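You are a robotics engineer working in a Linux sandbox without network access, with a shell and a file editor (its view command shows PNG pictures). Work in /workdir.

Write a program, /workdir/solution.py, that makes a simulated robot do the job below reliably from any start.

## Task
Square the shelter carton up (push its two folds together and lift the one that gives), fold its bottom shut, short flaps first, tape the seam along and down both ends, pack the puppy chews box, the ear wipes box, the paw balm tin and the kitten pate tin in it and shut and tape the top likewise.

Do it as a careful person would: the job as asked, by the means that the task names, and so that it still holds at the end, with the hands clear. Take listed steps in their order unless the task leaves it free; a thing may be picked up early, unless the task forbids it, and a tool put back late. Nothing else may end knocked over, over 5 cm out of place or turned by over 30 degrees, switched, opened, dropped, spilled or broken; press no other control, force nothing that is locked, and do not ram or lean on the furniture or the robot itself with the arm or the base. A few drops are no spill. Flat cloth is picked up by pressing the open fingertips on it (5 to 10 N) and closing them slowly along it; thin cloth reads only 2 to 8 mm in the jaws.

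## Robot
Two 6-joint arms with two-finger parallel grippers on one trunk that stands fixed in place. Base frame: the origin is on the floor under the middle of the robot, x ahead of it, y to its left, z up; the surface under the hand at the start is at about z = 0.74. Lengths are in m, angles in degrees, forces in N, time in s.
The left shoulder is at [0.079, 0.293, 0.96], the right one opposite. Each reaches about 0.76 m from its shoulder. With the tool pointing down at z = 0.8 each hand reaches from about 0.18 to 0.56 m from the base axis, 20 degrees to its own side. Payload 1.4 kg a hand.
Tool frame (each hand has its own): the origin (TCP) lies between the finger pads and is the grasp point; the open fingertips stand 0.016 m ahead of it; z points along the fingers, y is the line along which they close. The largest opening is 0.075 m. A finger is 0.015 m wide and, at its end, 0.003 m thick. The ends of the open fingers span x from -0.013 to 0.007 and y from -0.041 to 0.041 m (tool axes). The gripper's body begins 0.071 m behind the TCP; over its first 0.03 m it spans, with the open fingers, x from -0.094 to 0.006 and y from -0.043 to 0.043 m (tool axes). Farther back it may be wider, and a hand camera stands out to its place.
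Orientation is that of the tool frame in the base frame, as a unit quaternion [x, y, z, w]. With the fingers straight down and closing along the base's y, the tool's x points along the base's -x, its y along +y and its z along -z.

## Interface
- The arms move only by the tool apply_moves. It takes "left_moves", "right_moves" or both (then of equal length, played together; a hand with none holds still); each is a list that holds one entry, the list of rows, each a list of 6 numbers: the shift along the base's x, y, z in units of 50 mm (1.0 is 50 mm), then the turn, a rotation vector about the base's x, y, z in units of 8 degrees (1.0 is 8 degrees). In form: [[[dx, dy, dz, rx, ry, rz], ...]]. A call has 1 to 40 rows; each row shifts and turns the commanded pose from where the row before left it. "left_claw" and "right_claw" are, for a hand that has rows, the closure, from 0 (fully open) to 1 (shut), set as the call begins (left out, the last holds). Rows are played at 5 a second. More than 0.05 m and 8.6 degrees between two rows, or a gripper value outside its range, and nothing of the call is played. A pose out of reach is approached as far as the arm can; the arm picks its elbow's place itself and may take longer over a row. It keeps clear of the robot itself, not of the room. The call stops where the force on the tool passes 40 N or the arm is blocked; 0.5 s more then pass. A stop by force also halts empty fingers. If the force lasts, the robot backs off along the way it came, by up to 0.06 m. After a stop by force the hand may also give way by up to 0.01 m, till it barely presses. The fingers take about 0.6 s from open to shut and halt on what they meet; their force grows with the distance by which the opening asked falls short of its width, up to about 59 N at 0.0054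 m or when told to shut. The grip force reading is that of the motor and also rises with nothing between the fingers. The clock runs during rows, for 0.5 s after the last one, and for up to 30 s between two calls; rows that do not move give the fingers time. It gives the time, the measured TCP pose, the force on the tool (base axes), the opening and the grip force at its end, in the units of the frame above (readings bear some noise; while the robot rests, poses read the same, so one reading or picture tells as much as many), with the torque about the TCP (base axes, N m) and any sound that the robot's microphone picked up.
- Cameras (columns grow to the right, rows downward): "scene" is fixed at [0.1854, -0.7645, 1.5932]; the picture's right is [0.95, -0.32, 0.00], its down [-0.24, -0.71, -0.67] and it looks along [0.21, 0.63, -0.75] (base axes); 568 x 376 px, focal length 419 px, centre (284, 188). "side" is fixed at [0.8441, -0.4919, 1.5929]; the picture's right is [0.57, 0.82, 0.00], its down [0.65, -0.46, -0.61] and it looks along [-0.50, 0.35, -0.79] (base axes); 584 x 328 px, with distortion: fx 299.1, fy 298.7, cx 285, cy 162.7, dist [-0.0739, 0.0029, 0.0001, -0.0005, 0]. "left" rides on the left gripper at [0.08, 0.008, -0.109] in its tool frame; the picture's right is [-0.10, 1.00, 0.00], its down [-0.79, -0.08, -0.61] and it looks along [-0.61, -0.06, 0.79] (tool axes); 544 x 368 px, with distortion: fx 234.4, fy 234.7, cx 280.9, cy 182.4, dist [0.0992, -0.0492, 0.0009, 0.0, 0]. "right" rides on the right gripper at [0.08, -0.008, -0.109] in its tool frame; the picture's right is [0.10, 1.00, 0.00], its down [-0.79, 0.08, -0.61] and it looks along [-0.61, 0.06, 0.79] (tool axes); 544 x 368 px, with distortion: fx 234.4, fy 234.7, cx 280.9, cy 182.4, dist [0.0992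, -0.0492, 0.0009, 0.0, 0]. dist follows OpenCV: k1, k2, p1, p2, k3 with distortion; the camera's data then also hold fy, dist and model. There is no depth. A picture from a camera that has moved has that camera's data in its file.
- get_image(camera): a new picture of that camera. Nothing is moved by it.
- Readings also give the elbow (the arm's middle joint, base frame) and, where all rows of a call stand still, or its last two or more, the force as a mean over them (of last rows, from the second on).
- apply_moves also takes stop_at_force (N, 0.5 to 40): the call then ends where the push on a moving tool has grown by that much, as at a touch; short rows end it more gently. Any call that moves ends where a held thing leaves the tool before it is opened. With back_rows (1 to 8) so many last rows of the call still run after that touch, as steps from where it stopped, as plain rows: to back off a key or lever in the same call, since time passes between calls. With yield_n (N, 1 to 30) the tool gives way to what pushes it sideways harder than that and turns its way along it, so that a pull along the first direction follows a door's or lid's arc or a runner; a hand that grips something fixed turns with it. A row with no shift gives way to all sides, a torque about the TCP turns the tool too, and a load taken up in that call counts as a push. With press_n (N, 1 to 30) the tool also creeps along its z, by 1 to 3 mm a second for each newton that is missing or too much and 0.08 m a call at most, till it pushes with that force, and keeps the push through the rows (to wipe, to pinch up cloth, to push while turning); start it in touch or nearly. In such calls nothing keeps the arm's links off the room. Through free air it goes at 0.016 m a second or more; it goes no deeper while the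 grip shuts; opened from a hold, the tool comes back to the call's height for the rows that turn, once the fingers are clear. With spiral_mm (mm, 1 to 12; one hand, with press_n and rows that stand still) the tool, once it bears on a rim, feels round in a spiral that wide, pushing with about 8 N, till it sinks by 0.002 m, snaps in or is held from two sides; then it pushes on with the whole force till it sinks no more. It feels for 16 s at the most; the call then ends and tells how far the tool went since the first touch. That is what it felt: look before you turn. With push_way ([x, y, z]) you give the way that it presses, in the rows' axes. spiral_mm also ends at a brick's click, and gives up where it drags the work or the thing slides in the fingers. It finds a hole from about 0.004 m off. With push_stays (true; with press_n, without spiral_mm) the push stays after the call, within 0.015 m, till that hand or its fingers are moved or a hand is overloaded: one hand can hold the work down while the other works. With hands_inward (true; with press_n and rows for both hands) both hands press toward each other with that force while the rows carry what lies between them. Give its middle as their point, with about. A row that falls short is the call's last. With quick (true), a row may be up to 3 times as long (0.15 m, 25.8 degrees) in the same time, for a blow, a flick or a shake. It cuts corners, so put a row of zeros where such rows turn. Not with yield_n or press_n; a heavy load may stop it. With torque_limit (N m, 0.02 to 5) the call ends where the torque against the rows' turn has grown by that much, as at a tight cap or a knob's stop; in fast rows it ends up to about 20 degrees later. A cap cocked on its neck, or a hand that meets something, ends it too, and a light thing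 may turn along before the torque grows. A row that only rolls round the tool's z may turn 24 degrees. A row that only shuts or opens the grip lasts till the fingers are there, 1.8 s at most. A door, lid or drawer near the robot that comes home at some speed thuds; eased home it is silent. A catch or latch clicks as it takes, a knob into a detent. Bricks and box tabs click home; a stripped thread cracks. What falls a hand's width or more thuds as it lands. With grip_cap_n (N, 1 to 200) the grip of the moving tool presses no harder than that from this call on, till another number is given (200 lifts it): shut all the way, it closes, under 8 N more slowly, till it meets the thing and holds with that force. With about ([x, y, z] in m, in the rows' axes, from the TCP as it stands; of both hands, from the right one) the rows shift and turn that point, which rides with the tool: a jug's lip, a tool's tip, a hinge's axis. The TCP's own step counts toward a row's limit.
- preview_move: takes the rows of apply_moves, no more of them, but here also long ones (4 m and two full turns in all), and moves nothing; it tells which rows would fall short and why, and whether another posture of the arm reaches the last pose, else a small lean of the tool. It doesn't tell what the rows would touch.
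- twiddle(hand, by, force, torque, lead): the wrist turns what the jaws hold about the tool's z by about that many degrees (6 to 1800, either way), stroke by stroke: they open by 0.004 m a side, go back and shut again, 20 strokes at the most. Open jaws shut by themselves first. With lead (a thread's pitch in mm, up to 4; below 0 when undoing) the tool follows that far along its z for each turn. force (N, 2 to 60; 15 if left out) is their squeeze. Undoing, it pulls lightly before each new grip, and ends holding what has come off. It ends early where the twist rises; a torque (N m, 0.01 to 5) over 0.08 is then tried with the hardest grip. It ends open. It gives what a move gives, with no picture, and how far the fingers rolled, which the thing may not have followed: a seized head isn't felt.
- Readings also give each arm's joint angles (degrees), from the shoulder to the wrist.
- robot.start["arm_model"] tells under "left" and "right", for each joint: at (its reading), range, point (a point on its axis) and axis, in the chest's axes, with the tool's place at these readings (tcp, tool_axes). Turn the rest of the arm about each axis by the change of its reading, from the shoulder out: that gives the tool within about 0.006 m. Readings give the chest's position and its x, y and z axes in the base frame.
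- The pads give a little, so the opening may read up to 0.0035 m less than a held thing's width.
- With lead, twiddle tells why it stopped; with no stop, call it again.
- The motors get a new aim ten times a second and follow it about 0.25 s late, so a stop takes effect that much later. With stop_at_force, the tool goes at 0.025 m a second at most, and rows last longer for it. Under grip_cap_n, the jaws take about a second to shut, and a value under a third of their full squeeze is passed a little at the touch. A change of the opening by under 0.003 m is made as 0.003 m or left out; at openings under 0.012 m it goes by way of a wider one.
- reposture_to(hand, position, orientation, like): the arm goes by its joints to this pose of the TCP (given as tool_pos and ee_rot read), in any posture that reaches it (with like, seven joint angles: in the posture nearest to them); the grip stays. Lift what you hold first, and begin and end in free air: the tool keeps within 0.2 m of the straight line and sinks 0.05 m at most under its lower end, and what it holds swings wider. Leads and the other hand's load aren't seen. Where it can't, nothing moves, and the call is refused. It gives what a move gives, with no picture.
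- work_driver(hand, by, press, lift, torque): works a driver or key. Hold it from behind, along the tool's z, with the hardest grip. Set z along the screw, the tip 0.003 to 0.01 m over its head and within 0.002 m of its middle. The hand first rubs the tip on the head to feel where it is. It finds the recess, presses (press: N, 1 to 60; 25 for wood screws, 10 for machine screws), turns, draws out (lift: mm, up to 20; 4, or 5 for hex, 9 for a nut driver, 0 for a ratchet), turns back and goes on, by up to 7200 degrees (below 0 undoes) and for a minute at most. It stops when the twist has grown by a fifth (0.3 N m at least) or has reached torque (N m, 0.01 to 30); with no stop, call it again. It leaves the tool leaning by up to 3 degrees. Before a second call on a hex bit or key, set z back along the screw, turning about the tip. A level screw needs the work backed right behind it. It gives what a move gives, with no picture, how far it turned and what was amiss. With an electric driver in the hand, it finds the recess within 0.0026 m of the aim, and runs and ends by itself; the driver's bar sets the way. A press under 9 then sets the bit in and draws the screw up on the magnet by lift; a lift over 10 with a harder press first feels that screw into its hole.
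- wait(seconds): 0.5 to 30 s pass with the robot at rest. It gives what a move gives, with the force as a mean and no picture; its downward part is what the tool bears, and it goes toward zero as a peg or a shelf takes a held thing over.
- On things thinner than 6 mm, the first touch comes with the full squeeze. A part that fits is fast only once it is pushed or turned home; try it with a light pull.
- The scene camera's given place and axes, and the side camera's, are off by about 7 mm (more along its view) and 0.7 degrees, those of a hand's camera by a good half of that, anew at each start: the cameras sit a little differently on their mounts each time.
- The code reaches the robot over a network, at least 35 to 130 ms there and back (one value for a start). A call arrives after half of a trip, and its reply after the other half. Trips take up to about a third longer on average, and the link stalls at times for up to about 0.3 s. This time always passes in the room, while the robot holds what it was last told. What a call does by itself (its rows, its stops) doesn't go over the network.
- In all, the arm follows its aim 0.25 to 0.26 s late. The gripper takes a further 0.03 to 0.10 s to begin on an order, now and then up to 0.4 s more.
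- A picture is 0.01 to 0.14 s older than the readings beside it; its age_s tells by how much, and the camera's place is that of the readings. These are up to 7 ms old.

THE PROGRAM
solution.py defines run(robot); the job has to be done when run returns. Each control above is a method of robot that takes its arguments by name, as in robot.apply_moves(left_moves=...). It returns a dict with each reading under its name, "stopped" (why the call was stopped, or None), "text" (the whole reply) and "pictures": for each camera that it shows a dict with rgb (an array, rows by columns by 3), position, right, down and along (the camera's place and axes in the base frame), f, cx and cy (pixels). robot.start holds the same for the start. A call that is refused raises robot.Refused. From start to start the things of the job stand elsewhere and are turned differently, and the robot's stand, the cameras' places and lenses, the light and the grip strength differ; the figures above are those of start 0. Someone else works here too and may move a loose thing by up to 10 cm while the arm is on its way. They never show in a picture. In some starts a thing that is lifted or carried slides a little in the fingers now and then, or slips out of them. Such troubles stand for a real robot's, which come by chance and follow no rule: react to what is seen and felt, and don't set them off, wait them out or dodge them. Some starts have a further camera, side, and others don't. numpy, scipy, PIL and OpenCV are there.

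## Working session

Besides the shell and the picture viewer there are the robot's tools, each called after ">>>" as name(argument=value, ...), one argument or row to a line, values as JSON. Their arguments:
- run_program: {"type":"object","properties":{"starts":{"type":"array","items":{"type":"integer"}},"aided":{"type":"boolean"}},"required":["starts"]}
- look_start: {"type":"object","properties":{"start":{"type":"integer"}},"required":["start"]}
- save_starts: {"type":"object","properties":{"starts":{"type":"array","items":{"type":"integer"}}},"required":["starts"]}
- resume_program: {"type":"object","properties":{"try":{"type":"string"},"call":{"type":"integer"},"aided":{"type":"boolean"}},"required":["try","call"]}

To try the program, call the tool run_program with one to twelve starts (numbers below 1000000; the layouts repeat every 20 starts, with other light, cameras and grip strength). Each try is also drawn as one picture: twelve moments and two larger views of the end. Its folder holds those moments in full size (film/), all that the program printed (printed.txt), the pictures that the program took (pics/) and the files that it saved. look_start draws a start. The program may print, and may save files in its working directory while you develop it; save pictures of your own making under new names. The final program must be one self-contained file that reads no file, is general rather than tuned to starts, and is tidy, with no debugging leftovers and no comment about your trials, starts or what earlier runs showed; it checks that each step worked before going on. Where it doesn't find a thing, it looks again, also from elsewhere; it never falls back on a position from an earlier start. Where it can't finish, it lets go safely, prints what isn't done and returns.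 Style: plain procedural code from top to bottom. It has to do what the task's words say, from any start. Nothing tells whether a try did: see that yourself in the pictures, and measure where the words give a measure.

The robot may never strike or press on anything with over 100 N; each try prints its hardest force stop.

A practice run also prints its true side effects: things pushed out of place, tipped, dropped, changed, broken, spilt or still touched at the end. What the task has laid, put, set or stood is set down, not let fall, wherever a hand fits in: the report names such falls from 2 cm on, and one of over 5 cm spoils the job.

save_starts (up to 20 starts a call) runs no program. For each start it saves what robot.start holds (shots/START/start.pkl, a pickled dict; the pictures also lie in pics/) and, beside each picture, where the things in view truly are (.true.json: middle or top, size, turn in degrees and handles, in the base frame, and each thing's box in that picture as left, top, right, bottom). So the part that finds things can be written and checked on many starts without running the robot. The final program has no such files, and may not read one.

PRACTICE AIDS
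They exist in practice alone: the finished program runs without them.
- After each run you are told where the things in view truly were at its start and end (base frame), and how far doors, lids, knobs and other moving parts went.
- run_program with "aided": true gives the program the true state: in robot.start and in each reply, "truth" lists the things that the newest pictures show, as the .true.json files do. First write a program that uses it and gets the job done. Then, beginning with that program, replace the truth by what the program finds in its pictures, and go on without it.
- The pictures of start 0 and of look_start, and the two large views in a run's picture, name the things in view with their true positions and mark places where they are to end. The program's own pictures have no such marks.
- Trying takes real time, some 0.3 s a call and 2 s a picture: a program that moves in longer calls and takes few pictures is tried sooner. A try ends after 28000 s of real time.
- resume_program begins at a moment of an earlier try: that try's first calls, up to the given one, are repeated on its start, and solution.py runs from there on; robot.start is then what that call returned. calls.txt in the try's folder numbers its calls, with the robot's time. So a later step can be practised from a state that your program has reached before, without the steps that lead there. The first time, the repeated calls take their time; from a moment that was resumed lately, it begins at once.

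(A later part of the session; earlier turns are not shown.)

```bash
cd /workdir && cat src/k_run.py && cat dev/drops.py dev/n.py && cat build.py
```

```text
# ---------------------------------------------------------------- the job

def begin(robot):
    start = robot.start
    STATE.update(robot=robot, reading=start, things={}, load=None, held={hand: EMPTY for hand in SIDE},
                 fallen=set(), taken=np.zeros((0, 2)), lies={name: FLAT for name in (*GOODS, GUN)},
                 aim={hand: read_pose(hand, start) for hand in SIDE}, doubt={hand: 0 for hand in SIDE},
                 arms={hand: dict(offsets=np.zeros(6), shift=np.zeros(3)) for hand in SIDE},
                 mounts={name: np.zeros(6) for name in start['pictures']})


def job():
    """The steps of the job, each with its name."""
    def shut(end):
        return [(f'fold the short {end} flaps', fold_short_flaps), (f'fold the long {end} flaps', fold_long_flaps),
                ('turn the seam toward the gun', lambda: stand_at(*STATE['taping stand'])), (f'tape the {end}', tape_seam)]

    return [('find the things', survey), ('lay the tape gun ready', park_gun), ('choose a place to work', choose_bench),
            ('make room', make_room), ('square the carton up', square_up), ('stand the carton bottom up', tip_over),
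            *shut('bottom'), ('lay the carton on its side', tip_over), ('stand the carton upright', tip_over),
            *[(f'pack the {name}', functools.partial(pack, name)) for name in GOODS],
            *shut('top'), ('put the tape gun back', put_gun_back)]


def recover_load():
    """Lifts the hands clear after something has slipped out of one, and sees what has become of it."""
    hand, name = STATE['load']['hand'], STATE['load']['name']
    place = tool(hand)[0]
    release(0.008)
    move({each: [withdrawn(each, np.clip(TABLE + 0.21 - tool(each)[0][2], 0, 0.16 if each == hand else 0.06))] for each in SIDE})
    if name == GUN:
        STATE['things'][GUN] = vec(*place[:2], TABLE + 0.07), np.eye(3)
        STATE['fallen'].add(GUN)
        look_at_carton()
    else:
        find_again(name, place)


def put_back():
    """Puts what a hand holds back where it was taken from."""
    if STATE['load']:
        hand, name, pose = (STATE['load'][key] for key in ('hand', 'name', 'origin'))
        with contextlib.suppress(Slipped):
            travel(hand, raised(pose, 0.07))
            move({hand: [pose]}, step=0.015)
        STATE['things'][name] = STATE['load']['place']
        release(0.02)
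        move({hand: [withdrawn(hand, 0.07)]})


def attempt(step):
    """Does a step, and takes it up again if something slips or is moved meanwhile."""
    for _ in range(8):
        try:
            if GUN in STATE['fallen']:
                rescue_gun()
            return step()
        except Slipped:
            recover_load()
        except Displaced:
            put_back()
            STATE['false alarm'] = shift_between(STATE['carton'], look_at_carton()) < 0.005
    return step()


def let_go(hand):
    """Frees a hand and takes it out of the way."""
    put_back()
    move({hand: [withdrawn(hand, 0.04)]})
    rest(hand)


def run(robot):
    begin(robot)
    steps = job()
    try:
        while steps:
            attempt(steps[0][1])
            steps.pop(0)
    except (Failed, robot.Refused) as trouble:
        print(f'Stopped: {trouble}. Not done: ' + ', '.join(name for name, _ in steps) + '.')
        for hand in SIDE:
            with contextlib.suppress(Failed, robot.Refused):
                let_go(hand)


def say_fallen(r, pics):
    (p, R), share = r; t = DBG['tr']['red tape gun']
    return f"fallen {share:.2f} {fm(p * 1000)} yaw{atan(R[1, 0], R[0, 0]):.0f} side{atan(R[2, 1], R[2, 2]):.0f} up{np.degrees(np.arcsin(R[2, 0])):.0f} | true {fm(np.array(t['centre']) * 1000)} yaw{t['yaw']:.0f} tilt{t.get('tilt', 0)}"
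spy('fit_fallen_gun', say_fallen); spy('grip_gun', lambda r, *a: (len(a) > 1 or not r) and f'grip {a} {r}')
spy('lay_gun', lambda r, p, R: f"laid {fm(p * 1000)} yaw{atan(R[1, 0], R[0, 0]):.0f} side{atan(R[2, 1], R[2, 2]):.0f}")
def drop(share):
    stand_at(*STATE['taping stand']); take_gun(1); lift_gun(0.06)
    way = route('right', rolling(STATE['carton'], *READY), 0); k = max(1, int(share * len(way)))
    move({'right': way[:k]}, step=0.045, swing=8.4); note(f"DROP {share:.2f} at {fm(gun_in_hand()[0] * 1000)}")
    try: grip('right', 0.3)
    except Slipped: recover_load()
    attempt(lambda: None)
def EXTRA():
    dice = np.random.default_rng(int(STATE['reading']['clock'] * 10) + SEED)
    for _ in range(DROPS): drop(dice.uniform(0.45, 1.1))
DROPS, SEED = 3, 0
"""build.py final | build.py LAST [extra.py] | build.py LAST [extra.py] from=RUN step=K (or call=N first=K)"""
import sys,glob,pickle,base64,re,py_compile
a=[x for x in sys.argv[1:] if '=' not in x]; o=dict(x.split('=') for x in sys.argv[1:] if '=' in x)
s=''.join(open(f).read() for f in sorted(glob.glob('/workdir/src/*.py')))
def states(d):
    with open(d+'/states.pkl','rb') as f:
        while True:
            try: yield pickle.load(f)
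            except EOFError: return
if a[0]!='final':
    s+=open('/workdir/dev/dbg.py').read()+f'LAST = {a[0]}\n'
    if 'from' in o:
        opts=[]
        for i,name in enumerate(o['from'].split(',')):
          for d in sorted(glob.glob('/workdir/runs/'+(name.replace('_','_start') if '_' in name else name+'_*'))):
            hit=[e for e in states(d) if (e[1]==int(o['step']) if 'step' in o else e[0]==int(o['call'].split(',')[i]))]
            if not hit: continue
            n,k,st=hit[-1]; clock=[float(l.split()[1]) for l in open(d+'/calls.txt') if l.startswith(f'{n} ')][0]
            opts.append((clock,n,st)); print('resume',d.split('/')[-1],'call',n)
        s+=f"FIRST = {o.get('first',o.get('step',99))}\nRESUME = {base64.b64encode(pickle.dumps(opts))!r}\n"
    for f in a[1:]: s+=open(f).read()
open('/workdir/solution.py','w').write(s); py_compile.compile('/workdir/solution.py',doraise=True)
```

```bash
cd /workdir && cat src/a_base.py src/b_move.py
```

```text
"""Sets the shelter carton up, tapes its bottom, packs the four goods and tapes its top.

Lengths are in metres, angles in degrees. The arms are calibrated against their cameras first; from
then on all poses are true poses in the base frame, and only move() and tool() deal with the readings.
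"""
import contextlib
import functools
import itertools
import math

import cv2
import numpy as np
from scipy.spatial.transform import Rotation

X, Y, Z = np.eye(3)
SIDE = {'left': 1.0, 'right': -1.0}
OTHER = {'left': 'right', 'right': 'left'}
TABLE = 0.74
STATE = {}


class Failed(Exception):
    """A step could not be done."""


class NoPosture(Failed):
    """The arms cannot do a step where the things now are."""


class Slipped(Failed):
    """A thing has slipped out of the fingers."""


class Displaced(Failed):
    """The carton is no longer where it was seen."""


# ---------------------------------------------------------------- geometry

def vec(*values):
    return np.array(values, float)


def unit(v):
    return v / np.linalg.norm(v, axis=-1, keepdims=True)


def sin(angle):
    return math.sin(math.radians(angle))


def cos(angle):
    return math.cos(math.radians(angle))


def tan(angle):
    return math.tan(math.radians(angle))


def atan(y, x):
    return math.degrees(math.atan2(y, x))


def wrap(angle, period=360):
    return (angle + period / 2) % period - period / 2


def turn(rotation):
    """The matrix of a rotation vector."""
    return cv2.Rodrigues(np.radians(rotation))[0]


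def turn_between(start, end):
    return np.degrees(Rotation.from_matrix(end @ start.T).as_rotvec())


def frame(z, x):
    """Axes whose z is the given one and whose x lies nearest to the given one."""
    z = unit(z)
    x = unit(x - z * (x @ z))
    return np.column_stack([x, np.cross(z, x), z])


def nudged(p, R, change):
    """A pose shifted and turned in its own axes."""
    return p + R @ change[:3], R @ turn(change[3:])


def block(half, middle=0 * Z):
    return middle + half * np.array(list(itertools.product((-1, 1), repeat=3)))


def drum(radius, heights, middle=0 * Z):
    return middle + np.array([(radius * cos(a), radius * sin(a), z) for a in range(0, 360, 15) for z in heights])


def solve(misfit, x, spread, rounds, trust=1.0):
    """Robust least squares for unknowns that are expected within spread of zero."""
    for _ in range(rounds):
        r = misfit(x)
        J = np.stack([(misfit(x + 1e-3 * d) - r) / 1e-3 for d in np.diag(spread)], 1)
        weight = trust / (1 + r * r)
        x = x - spread * np.linalg.solve((J.T * weight) @ J + np.eye(len(x)), J.T @ (weight * r) + x / spread)
    return x


# ---------------------------------------------------------------- arm model

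Q_LOW = vec(-148, -88, 25, -88, 2, -118)
Q_HIGH = vec(173, 118, 175, 88, 178, 118)
UPPER, FORE, FORE_UP, WRIST, HAND, CRANK, FINGER = 0.264, 0.245, 0.06, 0.0739, 0.1664, 0.044, 0.016
SAG = vec(0, 0, 0, 0.45, 0.45, 0.45)
GIVE = vec(0.174, 0.174, 0.143, 4.18, 4.24, 5.21) + SAG


def chain(hand, q):
    """The tool's place and axes at these joint angles, with a point on each joint's axis and that axis."""
    s = SIDE[hand]
    root = vec(0.06, 0.3 * s, 0.96)
    R1 = turn(-s * q[0] * Z)
    R2 = R1 @ turn(q[1] * Y)
    R3 = R2 @ turn(q[2] * Y)
    R4 = R3 @ turn(q[3] * Y)
    R = R4 @ turn(-s * (q[4] - 90) * X) @ turn(-s * q[5] * Z)
    shoulder = root + 0.02 * R1[:, 0]
    elbow = shoulder + UPPER * R2[:, 2]
    wrist = elbow + R3 @ [-FORE_UP, 0, FORE]
    knuckle = wrist + WRIST * R4[:, 2]
    points = np.array([root, shoulder, elbow, wrist, knuckle, knuckle])
    axes = np.array([-s * Z, R1[:, 1], R1[:, 1], R1[:, 1], -s * R4[:, 0], -s * R[:, 2]])
    return knuckle + R @ [CRANK, 0, HAND], R, points, axes


def joints_for(hand, p, R):
    """The joint angles of a tool pose; beyond the arm's length the elbow comes out below its limit."""
    s = SIDE[hand]
    w = p - R @ [CRANK, 0, HAND] - [0.06, 0.3 * s, 0.96]
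    swing = atan(w[1], w[0])
    R = turn(-swing * Z) @ R
    pitch = (atan(R[0, 2], R[2, 2]) + 30) % 360 - 30
    R = turn(-pitch * Y) @ R
    side = atan(-R[1, 2], R[2, 2])
    R = turn(-side * X) @ R
    out, up = math.hypot(w[0], w[1]) - 0.02 - WRIST * sin(pitch), w[2] - WRIST * cos(pitch)
    fore = math.hypot(FORE, FORE_UP)
    stretch = (out * out + up * up - UPPER ** 2 - fore ** 2) / (2 * UPPER * fore)
    bend = math.degrees(math.acos(max(-1.0, min(1.0, stretch))))
    lift = atan(out, up) - atan(fore * sin(bend), UPPER + fore * cos(bend))
    elbow = bend + atan(FORE_UP, FORE)
    return vec(-s * swing, lift, elbow, pitch - lift - elbow, 90 - s * side, -s * atan(R[1, 0], R[0, 0]))


def joint_torques(links, forces):
    """The torques that forces, each given with its point, put on the joints."""
    return sum((links[3] * np.cross(point - links[2], force)).sum(1) for force, point in forces)


def droop(hand, q):
    """How far the wrist's joints sag under the gripper's weight, unseen by the readings."""
    links = chain(hand, q)
    motor = links[2][4] + 0.05 * SIDE[hand] * links[3][4]
    body = links[0] + links[1] @ [-0.04, 0, -0.1]
    return SAG * joint_torques(links, [(-4.6 * Z, motor), (-3.9 * Z, links[2][4]), (-6.9 * Z, body)]) * [1, 1, 1, 1, 1, 0]


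def read_pose(hand, reading):
    return np.array(reading[hand + '_tool_pos']), Rotation.from_quat(reading[hand + '_ee_rot']).as_matrix()


def motor_angles(hand, p, R):
    """The joint readings at which the tool truly has this pose."""
    arm = STATE['arms'][hand]
    q = joints_for(hand, p - arm['shift'], R)
    return q - arm['offsets'] - droop(hand, q)


def true_pose(hand, q):
    """The true pose of the tool at these joint readings."""
    arm = STATE['arms'][hand]
    q = q + arm['offsets']
    p, R = chain(hand, q + droop(hand, q))[:2]
    return p + arm['shift'], R


def tool(hand):
    """Where the tool is now; the load that keeps the joints off their aim also bends them unseen."""
    q, aim = (joints_for(hand, *pose) for pose in (read_pose(hand, STATE['reading']), STATE['aim'][hand]))
    return true_pose(hand, q + (q - aim) * SAG / (GIVE - SAG))


def fingertip(hand):
    p, R = tool(hand)
    return p + FINGER * R[:, 2]


def opening(hand):
    return STATE['reading'][hand + '_gripper_width']


def margin(q):
    """Degrees left to the nearest joint limit."""
    return min((q - Q_LOW).min(), (Q_HIGH - q).min())


def loaded(hand, p, R, forces):
    """The pose to aim at so that the soft arm stands at p, R while it exerts forces, each at its point."""
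    shift = STATE['arms'][hand]['shift']
    q = joints_for(hand, p - shift, R)
    if q[2] < Q_LOW[2]:
        return p, R
    p, R = chain(hand, q + GIVE * joint_torques(chain(hand, q), forces))[:2]
    return p + shift, R


def touch(hand, point, R, force=0 * Z):
    """The pose to aim at so that the fingertips press at point with this force."""
    return loaded(hand, point - FINGER * R[:, 2], R, [(force, point)])


# ---------------------------------------------------------------- free space

def balls_along(a, b, radius_a, radius_b, count):
    return np.linspace([*a, radius_a], [*b, radius_b], count)


@functools.lru_cache(None)
def hand_balls(width):
    """Balls (x, y, z, radius) that cover the gripper and its camera, in the tool's frame."""
    parts = [balls_along((-0.044, 0, -0.12), (-0.044, 0, -0.166), 0.031, 0.031, 3),
             balls_along((0, 0, -0.125), (0.06, 0, -0.12), 0.008, 0.008, 4), [(0.085, 0, -0.118, 0.02)]]
    for s in (-1, 1):
        end, root = s * (width / 2 + 0.002), s * (width / 2 + 0.022)
        parts += [balls_along((0.001, end, 0.004), (-0.005, root, -0.063), 0.005, 0.009, 6),
                  balls_along((-0.014, end, 0.004), (-0.08, root, -0.064), 0.005, 0.009, 7),
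                  balls_along((-0.009, s * 0.028, -0.086), (-0.079, s * 0.028, -0.086), 0.018, 0.018, 4)]
    return np.vstack(parts)


def placed(balls, p, R):
    return np.column_stack([balls[:, :3] @ R.T + p, balls[:, 3]])


def arm_balls(hand, p, R, width):
    """Balls that cover the whole arm at this tool pose."""
    _, _, (_, shoulder, elbow, wrist, knuckle, _), axes = chain(hand, joints_for(hand, p, R))
    fore = wrist - elbow
    bend = elbow + 0.095 * fore + 0.222 * np.cross(fore, axes[2])
    motor = 0.068 * SIDE[hand] * axes[4]
    return np.vstack([placed(hand_balls(round(width, 3)), p, R),
                      balls_along(shoulder, elbow, 0.04, 0.045, 6)[1:], balls_along(bend, wrist, 0.042, 0.038, 7),
                      balls_along(knuckle + motor / 2, knuckle + motor, 0.036, 0.036, 2)])


def boxes(*items):
    """Boxes, each given by its middle, its axes as rows and its half sizes, gathered into three arrays."""
    return [np.array(part, float) for part in zip(*items)]


def box_gaps(balls, shape):
    """The gap between the balls and each of the boxes."""
    d = np.abs(np.einsum('bkj,nbj->nbk', shape[1], balls[:, None, :3] - shape[0])) - shape[2]
    return (np.linalg.norm(np.maximum(d, 0), axis=2) + np.minimum(d.max(2), 0) - balls[:, None, 3]).min(0)


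def ball_gap(a, b):
    return (np.linalg.norm(a[:, None, :3] - b[:, :3], axis=2) - a[:, None, 3] - b[:, 3]).min()


TRUNK = [((0.045, 0, 0.868), np.eye(3), (0.115, 0.45, 0.025)), ((-0.045, 0, 1.3), np.eye(3), (0.04, 0.04, 0.42))]


# ---------------------------------------------------------------- moving

REST = vec(-55, 0, 85, 70, 90, 0)
ROW_UNITS = vec(0.05, 0.05, 0.05, 8, 8, 8)
EMPTY = np.zeros((0, 4))


def play(rows, options):
    """Makes one call to the robot and keeps track of the hands' aims; tells whether all rows were played in full."""
    reading = STATE['reading'] = STATE['robot'].apply_moves(**options, **{f'{hand}_moves': [rows[hand]] for hand in rows})
    through = not reading['stopped'] and not any('out of reach' in key for key in reading)
    for hand in rows:
        p, R = STATE['aim'][hand]
        for row in np.array(rows[hand]) * ROW_UNITS:
            p, R = p + row[:3], turn(row[3:]) @ R
        if not through:
            p, R = read_pose(hand, reading)
            p, R = touch(hand, p + FINGER * R[:, 2], R, -np.array(reading[hand + '_contact_force']))
            STATE['doubt'][hand] = 1
        STATE['aim'][hand] = p, R
    return through


def holds(hand, width):
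    return opening(hand) > width - 0.007 and STATE['reading'][hand + '_grip_force'] > 3


def move(ways, step=0.03, swing=7.0, pause=0, claw=None, **options):
    """Leads the hands through their lists of poses, in step with each other; tells whether they got through."""
    aims = {hand: [STATE['aim'][hand]] for hand in ways}
    for hand, way in ways.items():
        for pose in way:
            q = motor_angles(hand, *pose)
            if margin(q) < -15:
                raise NoPosture(f'the {hand} hand cannot reach its next pose')
            aims[hand].append(chain(hand, np.clip(q, Q_LOW + 0.5, Q_HIGH - 0.5))[:2])
    legs = {hand: [np.r_[b[0] - a[0], turn_between(a[1], b[1])] for a, b in zip(way, way[1:])]
            for hand, way in aims.items()}
    rows = {hand: [] for hand in ways}
    for together in zip(*legs.values()):
        count = 1 + int(max(max(np.linalg.norm(leg[:3]) / step, np.linalg.norm(leg[3:]) / swing) for leg in together))
        for hand, leg in zip(legs, together):
            rows[hand] += [(leg / count / ROW_UNITS).tolist()] * count
    for hand in ways:
        rows[hand] += [[0.0] * 6] * pause
        if claw is not None:
            options[hand + '_claw'] = claw
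    through = all(play({hand: rows[hand][first:first + 40] for hand in ways}, options)
                  for first in range(0, max(map(len, rows.values())), 40))
    load = STATE['load']
    if load and not holds(load['hand'], load['width']):
        raise Slipped(f"the {load['name']} slips out of the fingers")
    return through


def claw_for(width):
    return 1 - min(width / 0.075, 1.0)


def grip(hand, claw, pause=3, **options):
    move({hand: []}, pause=pause, claw=claw, **options)


def take_up(hand, name, width, balls):
    """Notes that a hand has gripped a thing, which these balls cover."""
    p, R = tool(hand)
    STATE['held'][hand] = placed(balls, -R.T @ p, R.T)
    STATE['load'] = dict(hand=hand, name=name, width=width, origin=(p, R), place=STATE['things'].pop(name))


def release(spare):
    """Opens the fingers by this much on what they hold."""
    load, STATE['load'] = STATE['load'], None
    STATE['held'][load['hand']] = EMPTY
    grip(load['hand'], claw_for(max(load['width'], opening(load['hand'])) + spare))


def body(hand, p, R, width=0.0):
    """Balls that cover the arm and what it holds."""
    return np.vstack([arm_balls(hand, p, R, max(width, opening(hand))), placed(STATE['held'][hand], p, R)])


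def clearance(hand, width):
    """Gives a function that tells for a pose the arm's gaps: to each obstacle, to the other arm and to its own shoulder."""
    other, shape = body(OTHER[hand], *tool(OTHER[hand])), boxes(*obstacles())
    shoulder = vec(0.06, 0.3 * SIDE[hand], 0.96, 0.048)[None]

    def gaps(p, R):
        balls = body(hand, p, R, width)
        return np.r_[box_gaps(balls, shape), ball_gap(balls, other), ball_gap(placed(hand_balls(0.0), p, R), shoulder)]

    return gaps


def route(hand, goal, width):
    """A free way by the joints from the hand's present aim to a pose, on which the fingers may open this wide.

    The wrist stays in front of the shoulder's upright axis, and the fingers never point straight up.
    Goods are carried low and over the table where that can be done."""
    start, end, clear = joints_for(hand, *STATE['aim'][hand]), motor_angles(hand, *goal), clearance(hand, width)

    def gaps(q):
        (p, R), (root, shoulder, *_, knuckle) = true_pose(hand, q), chain(hand, q)[2]
        return np.r_[TABLE + 0.32 - p[2], (p - STATE['edge']) @ STATE['inward'] - 0.02,
                     clear(p, R), (knuckle - root) @ unit(shoulder - root) - 0.03, sin(q[1:4].sum() / 2) - 0.3]

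    def kept_low(q):
        p, R = true_pose(hand, q)
        return motor_angles(hand, vec(*p[:2], goal[0][2] + dice.random() * (TABLE + 0.28 - goal[0][2])), R)

    def line(corners, pace):
        return np.vstack([np.linspace(a, b, int(np.abs(b - a).max() / pace) + 2)[1:] for a, b in zip(corners, corners[1:])])

    ends, dice = np.minimum(gaps(start), gaps(end)), np.random.default_rng(0)
    with_good = bool(STATE['load']) and STATE['load']['name'] in GOODS
    for (room, waived), attempt in itertools.product([(0.035, 0)] * with_good + [(0.035, 2), (0.015, 2), (0.015, 2)], range(500)):
        need = np.minimum(ends - 0.004, room)
        shares = np.sort(dice.random((min(attempt, 1 + attempt // 300), 6)), 0)
        corners = start + (end - start) * shares + dice.normal(0, 6 + attempt % 300 / 12, shares.shape)
        corners = [start, *(np.clip(q if waived else kept_low(q), Q_LOW + 8, Q_HIGH - 8) for q in corners), end]
        if all((gaps(q) >= need)[waived:].all() for q in itertools.chain(corners[1:-1], line(corners, 4))):
            return [true_pose(hand, q) for q in line(corners, 11)]
    raise Failed(f'the {hand} hand finds no free way')


def refine_aim(hand):
    """After a stop the robot's aim is known only roughly; it is averaged from where the hand comes to rest in free air."""
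    (p, R), (place, axes), share = STATE['aim'][hand], read_pose(hand, STATE['reading']), STATE['doubt'][hand]
    STATE['aim'][hand] = p + share * (place - p), turn(share * turn_between(R, axes)) @ R
    STATE['doubt'][hand] = share / (1 + share) * (share > 0.15)


def travel(hand, goal, claw=None):
    """Takes a hand through free air to a pose; fingers that are to be shut there are shut first."""
    if claw == 1 and opening(hand) > 0.01:
        grip(hand, 1, grip_cap_n=200)
    for _ in range(3):
        through = move({hand: route(hand, goal, 0 if claw is None else 0.075 * (1 - claw))}, step=0.045, swing=8.4, claw=claw)
        if through and STATE['doubt'][hand] and not len(STATE['held'][hand]):
            refine_aim(hand)
            move({hand: [goal]})
        p, R = tool(hand)
        if through or np.linalg.norm(p - goal[0]) < 0.012:
            return
        move({hand: [(p + 0.02 * (X + Z), R)]})
    raise Failed(f'the {hand} hand was stopped on its way')


def rest(hand):
    if np.abs(joints_for(hand, *STATE['aim'][hand]) - REST).max() > 1:
        travel(hand, true_pose(hand, REST))


def aimed_arm(hand, pose, width=0.0):
    """Balls that cover the arm where the robot itself reckons it to be when it is aimed at a pose."""
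    return arm_balls(hand, *chain(hand, motor_angles(hand, *pose))[:2], width)


def freedom(hand, pose, width=0.0):
    """How freely the arm can be aimed at a pose: by its joint limits, and by the distance that it keeps from its trunk."""
    score = margin(motor_angles(hand, *pose)) / 8
    return score if score < 0 else min(score, (box_gaps(aimed_arm(hand, pose, width), boxes(*TRUNK)).min() - 0.014) / 0.012)


def ease(hand, poses, width=0.0, things=()):
    """How well a hand can take all these poses: 1 or more with room to spare, below 0 not at all."""
    others, worst = boxes(*TRUNK, *STATE['room'], *things), np.inf
    for p, R in poses:
        worst = min(worst, freedom(hand, (p, R), width))
        if worst < 0:
            break
        balls = arm_balls(hand, p, R, width)
        worst = min(worst, box_gaps(balls[np.linalg.norm(balls[:, :3] - p, axis=1) > 0.05], others).min() / 0.008)
    return worst


def choose(options, score, what):
    """The first of the options that scores 1, else the best that is possible at all."""
    best, best_score = None, 0.1
    for option in options:
        value = score(option)
        if value >= 1:
            return option
        if value > best_score:
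            best, best_score = option, value
    if best is None:
        raise NoPosture(f'no posture to {what}')
    return best
```

```bash
cd /workdir; cat dev/dbg.py
```

```text
# ================================================================ DEBUG LAYER (dev builds only)
import pickle, base64, sys, time, traceback
np.set_printoptions(precision=4, suppress=True, linewidth=200)
fm = lambda v: ','.join(f'{x:.0f}' if abs(x) > 0.5 else '0' for x in np.ravel(v))
DBG = dict(n=0, tr={}, now={})
def log(*a, f='log.txt'):
    with open(f, 'a') as o: print(*a, file=o)
def note(*a):
    log(*a, f='sum.txt'); log('##', *a)
def short(t): return t['name'].replace('shelter carton ', '')
def true_carton(tr):
    th = [tr[n]['now'] if n != 'back wall' else 180 - tr[n]['now'] for n in ('left wall', 'right wall', 'back wall') if n in tr]
    if not th: return None
    names = ['front', 'back', 'left', 'right']
    c = dict(middle=0 * Z, axes=np.eye(3), shear=th[0], **{e: np.array([(tr.get(f'{w} {e} flap') or DBG['tr'].get(f'{w} {e} flap') or {'now': 0})['now'] for w in names], float) for e in ('bottom', 'top')})
    mids = panels(c)[0]; A = []; B = []
    for i, w in enumerate(names):
        for j, n in enumerate(('shelter carton' if w == 'front' else w + ' wall', w + ' bottom flap', w + ' top flap')):
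            if n in tr: A.append(mids[3 * i + j]); B.append(tr[n]['centre'])
    if len(A) < 3: return None
    A = np.array(A); B = np.array(B)
    if np.linalg.svd(A - A.mean(0))[1][1] < 0.03: return None
    R = Rotation.align_vectors(B - B.mean(0), A - A.mean(0))[0].as_matrix()
    return dict(c, middle=B.mean(0) - R @ A.mean(0), axes=R)
def show_carton(c):
    R = c['axes']; f = np.cross(Z, R[:, 0])
    return f"C {fm(c['middle'] * 1000)} y{heading(c):.0f} p{atan(R[2, 1], R[:, 1] @ f):.0f} r{np.degrees(np.arcsin(R[2, 0])):.0f} s{c['shear']:.0f} b{fm(c['bottom'])} t{fm(c['top'])}"
def caller():
    names = [f.name for f in traceback.extract_stack()[:-2] if f.name not in ('move', 'together', 'g', 'grip', 'roll', 'play', '<genexpr>')]
    return names[-1]
def caller2(): return [f.name for f in traceback.extract_stack()[:-3] if f.name not in ('move', 'together', 'g', 'grip', 'roll', '<listcomp>', 'play', '<genexpr>')][-1]
pick0 = pick
def pick(name, *a):
    DBG.update(name=name, picking=1); r = pick0(name, *a); DBG['picking'] = 0
    (log if r else note)(f"   {DBG['n']} pick {name.split()[1]} {a[0]} {fm(a[1:])} {r}"); return r
class Proxy:
    def __init__(s, r): s.r = r; s.start = r.start; s.Refused = r.Refused; s.keep(r.start)
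    def keep(s, r):
        DBG['now'] = {short(t): t for t in r.get('truth') or []}
        for n in (*GOODS, 'red tape gun'):
            if n in DBG['now'] and 'arms' in STATE and 'left_tool_pos' in r:
                q = np.array(DBG['now'][n]['centre']); hs = [STATE['load']['hand']] if STATE.get('load') and n.endswith(STATE['load']['name']) else []
                if hs:
                    p, R = true_pose(hs[0], joints_for(hs[0], *read_pose(hs[0], r))); q = R.T @ (q - p)
                was = DBG.setdefault('rel', {}).get(n)
                if not was or was[0] != hs or DBG.get('picking'): DBG['rel'][n] = hs, q
                elif np.linalg.norm(q - was[1]) > 0.011: (log if (caller2() == 'release' and np.linalg.norm(q - was[1]) < 0.022) or ('gun' in n and hs and np.linalg.norm(q - was[1]) < 0.016) or (not hs and n in GOODS and n not in STATE['things']) else note)(f"   *{DBG['n']} {caller2()} {n.split()[-2]} {'slid' if hs else 'moved'} {fm((q - was[1]) * 1000)}"); DBG['rel'][n] = hs, q
        DBG['tr'].update(DBG['now']); c = true_carton(DBG['now']); o = DBG.get('carton')
        if c and o and caller2() in ('travel', 'pack', 'lower_in', 'release', 'photograph', 'take_gun', 'lay_gun', 'pick') and (np.linalg.norm(c['middle'] - o['middle']) > 0.006 or abs(heading(c) - heading(o)) > 3): note(f"   *{DBG['n']} {caller2()} carton moved {fm((c['middle'] - o['middle']) * 1000)} y{heading(c) - heading(o):.0f}")
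        if c: DBG['carton'] = c
        return c
    def apply_moves(s, **k):
        r = s.r.apply_moves(**k); DBG['n'] += 1; c = s.keep(r); o = f"{DBG['n']} {caller()}"
        for h in SIDE:
            if h + '_moves' in k:
                p, R = true_pose(h, joints_for(h, *read_pose(h, r)))
                o += f" |{h[0]} {fm((p + FINGER * R[:, 2]) * 1000)} F{fm(r[h + '_contact_force'])}" + (f" w{r[h + '_gripper_width'] * 1000:.0f}" if h + '_claw' in k else '')
        if c and show_carton(c) != DBG.get('said'): DBG['said'] = show_carton(c); o += ' | ' + DBG['said']
        log(o)
        odd = {a: b for a, b in r.items() if b and a not in ('text', 'clock', 'truth', 'pictures') and not a.startswith(('left_', 'right_', 'chest', 'left joints', 'right joints', 'stops so far', 'stopped in'))}
        if odd:
            text = ' '.join(f'{a}: {b}'[:70] for a, b in odd.items())
            (log if list(odd) == ['heard'] and set(text[7:].split(', ')) <= {'rip', 'snap'} else note)(f"   !{DBG['n']} {caller()} {text}")
        with open('trace.pkl', 'ab') as f: pickle.dump(dict(n=DBG['n'], k=k, r={a: b for a, b in r.items() if a not in ('pictures', 'text')}), f)
        return r
    def get_image(s, **k):
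        r = s.r.get_image(**k); DBG['n'] += 1; s.keep(r); return r
def spy(name, show):
    f = globals()[name]
    def g(*a, **k):
        r = f(*a, **k); t = show(r, *a)
        if t: note(f"   {DBG['n']} {t}")
        return r
    globals()[name] = g
recover0 = recover_load
def recover_load(): note(f"   {DBG['n']} SLIPPED {STATE['load']['name']}"); recover0()
check0 = check_carton
def check_carton(*a):
    try: check0(*a); DBG.pop('share', 0)
    except Displaced: note(f"   {DBG['n']} DISPLACED {DBG.pop('share', 0):.2f}"); raise
def plain_state(): return {k: v for k, v in STATE.items() if k not in ('robot', 'reading', 'last look')}
def keep_pic(pic, *a):
    pickle.dump(dict(pic={k: v for k, v in pic.items() if k not in ('rgb', 'warm', 'light', 'green')}, state=plain_state(), tr=DBG['tr'], carton=DBG.get('carton'),
                     reading={a: b for a, b in STATE['reading'].items() if a not in ('pictures', 'text', 'truth')}), open(f"s{DBG['n']:03d}_{pic['name']}.pkl", 'wb'))
    cv2.imwrite(f"s{DBG['n']:03d}_{pic['name']}.png", pic['rgb'][..., ::-1])
def keep_state(*a):
    with open('states.pkl', 'ab') as f: pickle.dump((DBG['n'], None, plain_state()), f)
def say_spot(r, pics, name, near, within):
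    if within == 0.14 and not r: return
    t = DBG['tr'].get('red tape gun' if name == GUN else name)
    if not r: return f'spot {name} FAILED'
    p, R = STATE['things'][name]
    if not t: return f'spot {name.split()[1]} {r:.2f} {fm(p[:2] * 1000)}'
    e = (p - t['centre'])[:2] * 1000; a = 0 if name.endswith('tin') else wrap(atan(R[1, 0], R[0, 0]) - t['yaw'], 90)
    text = f"spot {name.split()[1]} {r:.2f} err {fm(e)} a{a:.0f}"
    if abs(p[2] - t['centre'][2]) > 0.004 or STATE['lies'][name] != FLAT: return text + f" Z {p[2] * 1000:.0f} true {t['centre'][2] * 1000:.0f} n{len(pics)}"
    if r < 0.4 or np.abs(e).max() > 9 or abs(a) > 5: return text
    log('##', text)
def say_carton(c, *a):
    t = DBG.get('carton'); end = upper_end(c)
    if not t: return f"look {DBG.get('share', 0):.2f} " + show_carton(c)
    sh = DBG.pop('share', 0); text = f"look {sh:.2f} err {fm((c['middle'] - t['middle']) * 1000)} y{heading(c) - heading(t):.0f} s{c['shear'] - t['shear']:.0f} f{fm(c[end] - t[end])} TRUE {show_carton(t)}"
    if not a and not sh: return text.split(' y')[0]
    if sh < 0.6 or np.abs(c['middle'] - t['middle']).max() > 0.008 or abs(heading(c) - heading(t)) > 3 or abs(c['shear'] - t['shear']) > 4: return text
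    log('##', text)
spy('prepared', keep_pic); spy('move', keep_state); spy('spot', say_spot); spy('look_at_carton', say_carton)
spy('bare_spots', lambda r, *a: r and f'bare {r}'); spy('in_carton', lambda r, n: not r and 'not seen in carton')
def say_inside(r):
    c = DBG['carton']; A = np.array(seam_axes(c)); there = {n: np.r_[A @ (DBG['now'][n]['centre'] - c['middle']), DBG['now'][n]['centre'][2] - TABLE - GOODS[n][1][2]] * 1000 for n in GOODS if n in DBG['now']}
    there = {n: v for n, v in there.items() if (np.abs(v[:2]) < (110, 75)).all()}
    text = f"inside {[n.split()[1] for n in r]} {len(STATE['taken']) / 4:.0f}cm2 " + ' '.join(n.split()[1] + ' ' + fm(v) for n, v in there.items())
    if list(there) != r or len(r) == 4 or any(v[2] > 10 for v in there.values()): return text
    log('##', text)
spy('look_inside', lambda r: DBG.get('carton') and say_inside(r)); spy('free_slot', lambda r, n: np.abs(r - SLOTS[n]).max() > 0.004 and f'slot {fm(r * 1000)}')
spy('fit_carton', lambda r, *a: DBG.update(share=max(r[1], DBG.get('share', 0))))
spy('calibrate', lambda r, *a: f'calibrated {r:.2f} ' + say_carton(STATE['carton']))
def gun_off(p, R, t):
    """true minus believed: along the gun at its middle; sideways at handle, middle, roller"""
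    c, h = R.T @ (t['centre'] - p), R.T @ (t['handles'][0] - p)
    return vec(c[0], c[1], h[2], c[2], c[2] + (c[2] - h[2]) * 0.1415 / (c[0] - h[0])) * 1000
gauge0 = gauge_gun
def gauge_gun():
    was = gun_in_hand(); gauge0(); t = DBG['tr']['red tape gun']; note(f"   {DBG['n']} gauge {fm(gun_off(*was, t))} -> {fm(gun_off(*gun_in_hand(), t))}")
def say_roller(e, right, up):
    t, c = DBG['now'].get('red tape gun'), DBG.get('carton'); p, R = gun_in_hand()
    if t and c and 'handles' in t:
        o = gun_off(p, R, t); q = p + R @ (ROLLER + o[[0, 1, 4]] / 1000)
        log(f"##    roller {fm(vec(right, up) * 1000)} err {fm(e * 1000)} true {fm(np.array([*seam_axes(c), Z]) @ (q - seam_point(c, right, 0, up)) * 1000)} trim {fm(STATE['trim'] * 1000)} felt {fm(STATE['felt'] * 1000)}")
spy('roller_error', say_roller)
FIRST, LAST, RESUME, EXTRA = 0, 99, None, None
def run(robot):
    robot = Proxy(robot)
    if RESUME:
        options = pickle.loads(base64.b64decode(RESUME))
        _, DBG['n'], state = min(options, key=lambda o: abs(o[0] - robot.start['clock'])); STATE.update(state, robot=robot, reading=robot.start); STATE.setdefault('fallen', set()); STATE.setdefault('lies', {n: FLAT for n in (*GOODS, GUN)}); STATE.setdefault('doubt', dict(left=0, right=0)); STATE.setdefault('load', dict(hand='right', name=GUN, width=0.022, origin=state['taken at']) if len(state['held']['right']) > 8 else None); STATE['room'][:2] = furniture(STATE['edge'], STATE['room'][0][1])
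    else: begin(robot)
    try:
        for k, (name, f) in list(enumerate(job()))[FIRST:LAST + 1]:
            with open('states.pkl', 'ab') as o: pickle.dump((DBG['n'], k, plain_state()), o)
            log(f"## {k} {name} @{DBG['n']} t{STATE['reading']['clock']:.0f}"); print(f"[{k}@{DBG['n']}]", end='', file=open('sum.txt', 'a')); attempt(f)
        with open('states.pkl', 'ab') as o: pickle.dump((DBG['n'], LAST + 1, plain_state()), o)
        if EXTRA: EXTRA()
        note(f"END @{DBG['n']} t{STATE['reading']['clock']:.0f}")
    except Exception as e:
        note(f"FAIL @{DBG['n']} {e!r} " + '<'.join(x.name + ':' + str(x.lineno) for x in traceback.extract_tb(e.__traceback__)[-1:0:-1] if x.name != 'g'))
```

```bash
cd /workdir && grep -n "def furniture" -A14 src/d_survey.py; grep -n "def obstacles" -A12 src/*.py; grep -n "def things_about" -A10 src/*.py; grep -n "^GUN\|^HANDLE\|^ROLL\|^LEADER" src/*.py; cat tmp/new.py; ls -t tmp | head -8
```

```text
29:def furniture(edge, axes):
30-    """Boxes for the table and for the boards that lean at the back of its work strip."""
31-    leaning = turn(-17 * Y) @ axes
32-    return [(edge + 0.5 * axes[0] - 0.04 * Z, axes, (0.5, 1.5, 0.04)), (edge + 0.368 * axes[0] + 0.1 * leaning[0], leaning, (0.1, 1.5, 0.32))]
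33-
34-
35-def find_table(pics, near):
36-    """Finds the table's front edge before a point."""
37-    table, card, seen = top_view(pics, 0.0, 'table', 'card')
38-    distance = np.linalg.norm(GRID - near[:2], axis=2)
39-    used = (seen > 0) & (distance < 0.75) & (GRID[..., 1] > near[1] - 0.25)
40-    on_table = np.clip(table + card * (distance < 0.2), 0, 1)[used] - 0.4
41-    candidates = []
42-    for yaw in range(-55, 56):
43-        strip = ((GRID[used] - near[:2]) @ [cos(yaw), sin(yaw)] + 0.3) / CELL
src/e_things.py:143:def obstacles():
src/e_things.py-144-    """What a travelling hand keeps clear of."""
src/e_things.py-145-    return [*TRUNK, *STATE['room'], CLUTTER, *things_about(), *carton_boxes()]
src/e_things.py:134:def things_about(*left_out):
src/e_things.py-135-    """Boxes round the things on the table."""
src/e_things.py-136-    return [box for name, pose in STATE['things'].items() if name not in left_out for box in thing_boxes(name, *pose)]
src/e_things.py-137-
src/e_things.py-138-
src/e_things.py-139-def carton_boxes(carton=None):
src/e_things.py-140-    return list(zip(*panels(carton or STATE['carton'])))
src/e_things.py-141-
src/e_things.py-142-
src/e_things.py-143-def obstacles():
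src/e_things.py-144-    """What a travelling hand keeps clear of."""
src/e_things.py:11:GUN = 'tape gun'
src/e_things.py:13:GUN_HEIGHT, HANDLE_WIDTH, ROLLER_RADIUS = 0.029, 0.022, 0.012
src/e_things.py:14:HANDLE, ROLL, ROLLER = vec(-0.052, -0.0173, 0.001), vec(0.033, 0.0085, 0), vec(0.1415, -0.044, 0)
src/e_things.py:15:GUN_BALLS = np.vstack([balls_along((-0.14, -0.0173, 0), (-0.02, -0.0173, 0), 0.017, 0.017, 6),
src/j_tape.py:7:LEADER = np.array([(x, y, z) for x, y in ((0.103, -0.007), (0.131, -0.049)) for z in (0.008, 0.024)])
import pickle, json, glob, sys, os, time
for f in sorted(glob.glob('/workdir/src/*.py')): exec(open(f).read())
np.set_printoptions(precision=4, suppress=True, linewidth=200)
fm=lambda v: ','.join(f'{x:.0f}' if abs(x) > 0.5 else '0' for x in np.ravel(v))
def load_start(s): return pickle.load(open(f'/workdir/shots/{s}/start.pkl','rb'))
def start_truth(s):
    d={}
    for f in glob.glob(f'/workdir/shots/{s}/pics/*.true.json'):
        for t in json.load(open(f))['things']: d[t['name'].replace('shelter carton ','')]=t
    return d
class Fake: pass
def fresh(st):
    r=Fake(); r.start=st; STATE.clear()
    STATE.update(robot=r,reading=st,arms={h:dict(offsets=np.zeros(6),shift=np.zeros(3)) for h in SIDE},mounts={n:np.zeros(6) for n in st['pictures']},held={h:np.zeros((0,4)) for h in SIDE},aim={h:read_pose(h,st) for h in SIDE},things={})
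def old_shot(f):
    f=f.rsplit('.',1)[0]; d=pickle.load(open(f+'.pkl','rb')); p=d['pic']; p['rgb']=cv2.imread(f+'.png')[...,::-1].copy(); STATE['reading']=d['last']; return prepared(f.split('_')[-1],p)
def rundir(r): return sorted(glob.glob('/workdir/runs/'+(r.replace('_','_start') if '_' in r else r+'_*')))[0]
def stream(f):
    with open(f,'rb') as o:
        while True:
            try: yield pickle.load(o)
            except EOFError: return
def trace(r): return {e['n']:e for e in stream(rundir(r)+'/trace.pkl')}
def at_call(r,n):
    st=[e for e in stream(rundir(r)+'/states.pkl') if e[0]<=n][-1][2]; tr=trace(r); STATE.clear(); STATE.update(fallen=set(),lies={n:FLAT for n in (*GOODS,GUN)}); STATE.update(st,reading=tr[max(k for k in tr if k<=n)]['r'])
def shot(r,n):
    f=glob.glob(f'{rundir(r)}/s{n:03d}_*.pkl')[0]; d=pickle.load(open(f,'rb')); STATE.clear(); STATE.update(fallen=set(),lies={n:FLAT for n in (*GOODS,GUN)}); STATE.update(d['state'],reading=d['reading'])
    p=prepared(d['pic']['name'],dict(d['pic'],rgb=cv2.imread(f[:-3]+'png')[...,::-1].copy())); p['tr']=d['tr']; p['true']=d['carton']; return p
q2.py
m.png
fg.py
q1.py
cs2.py
ic4.py
ic5.py
o0
```

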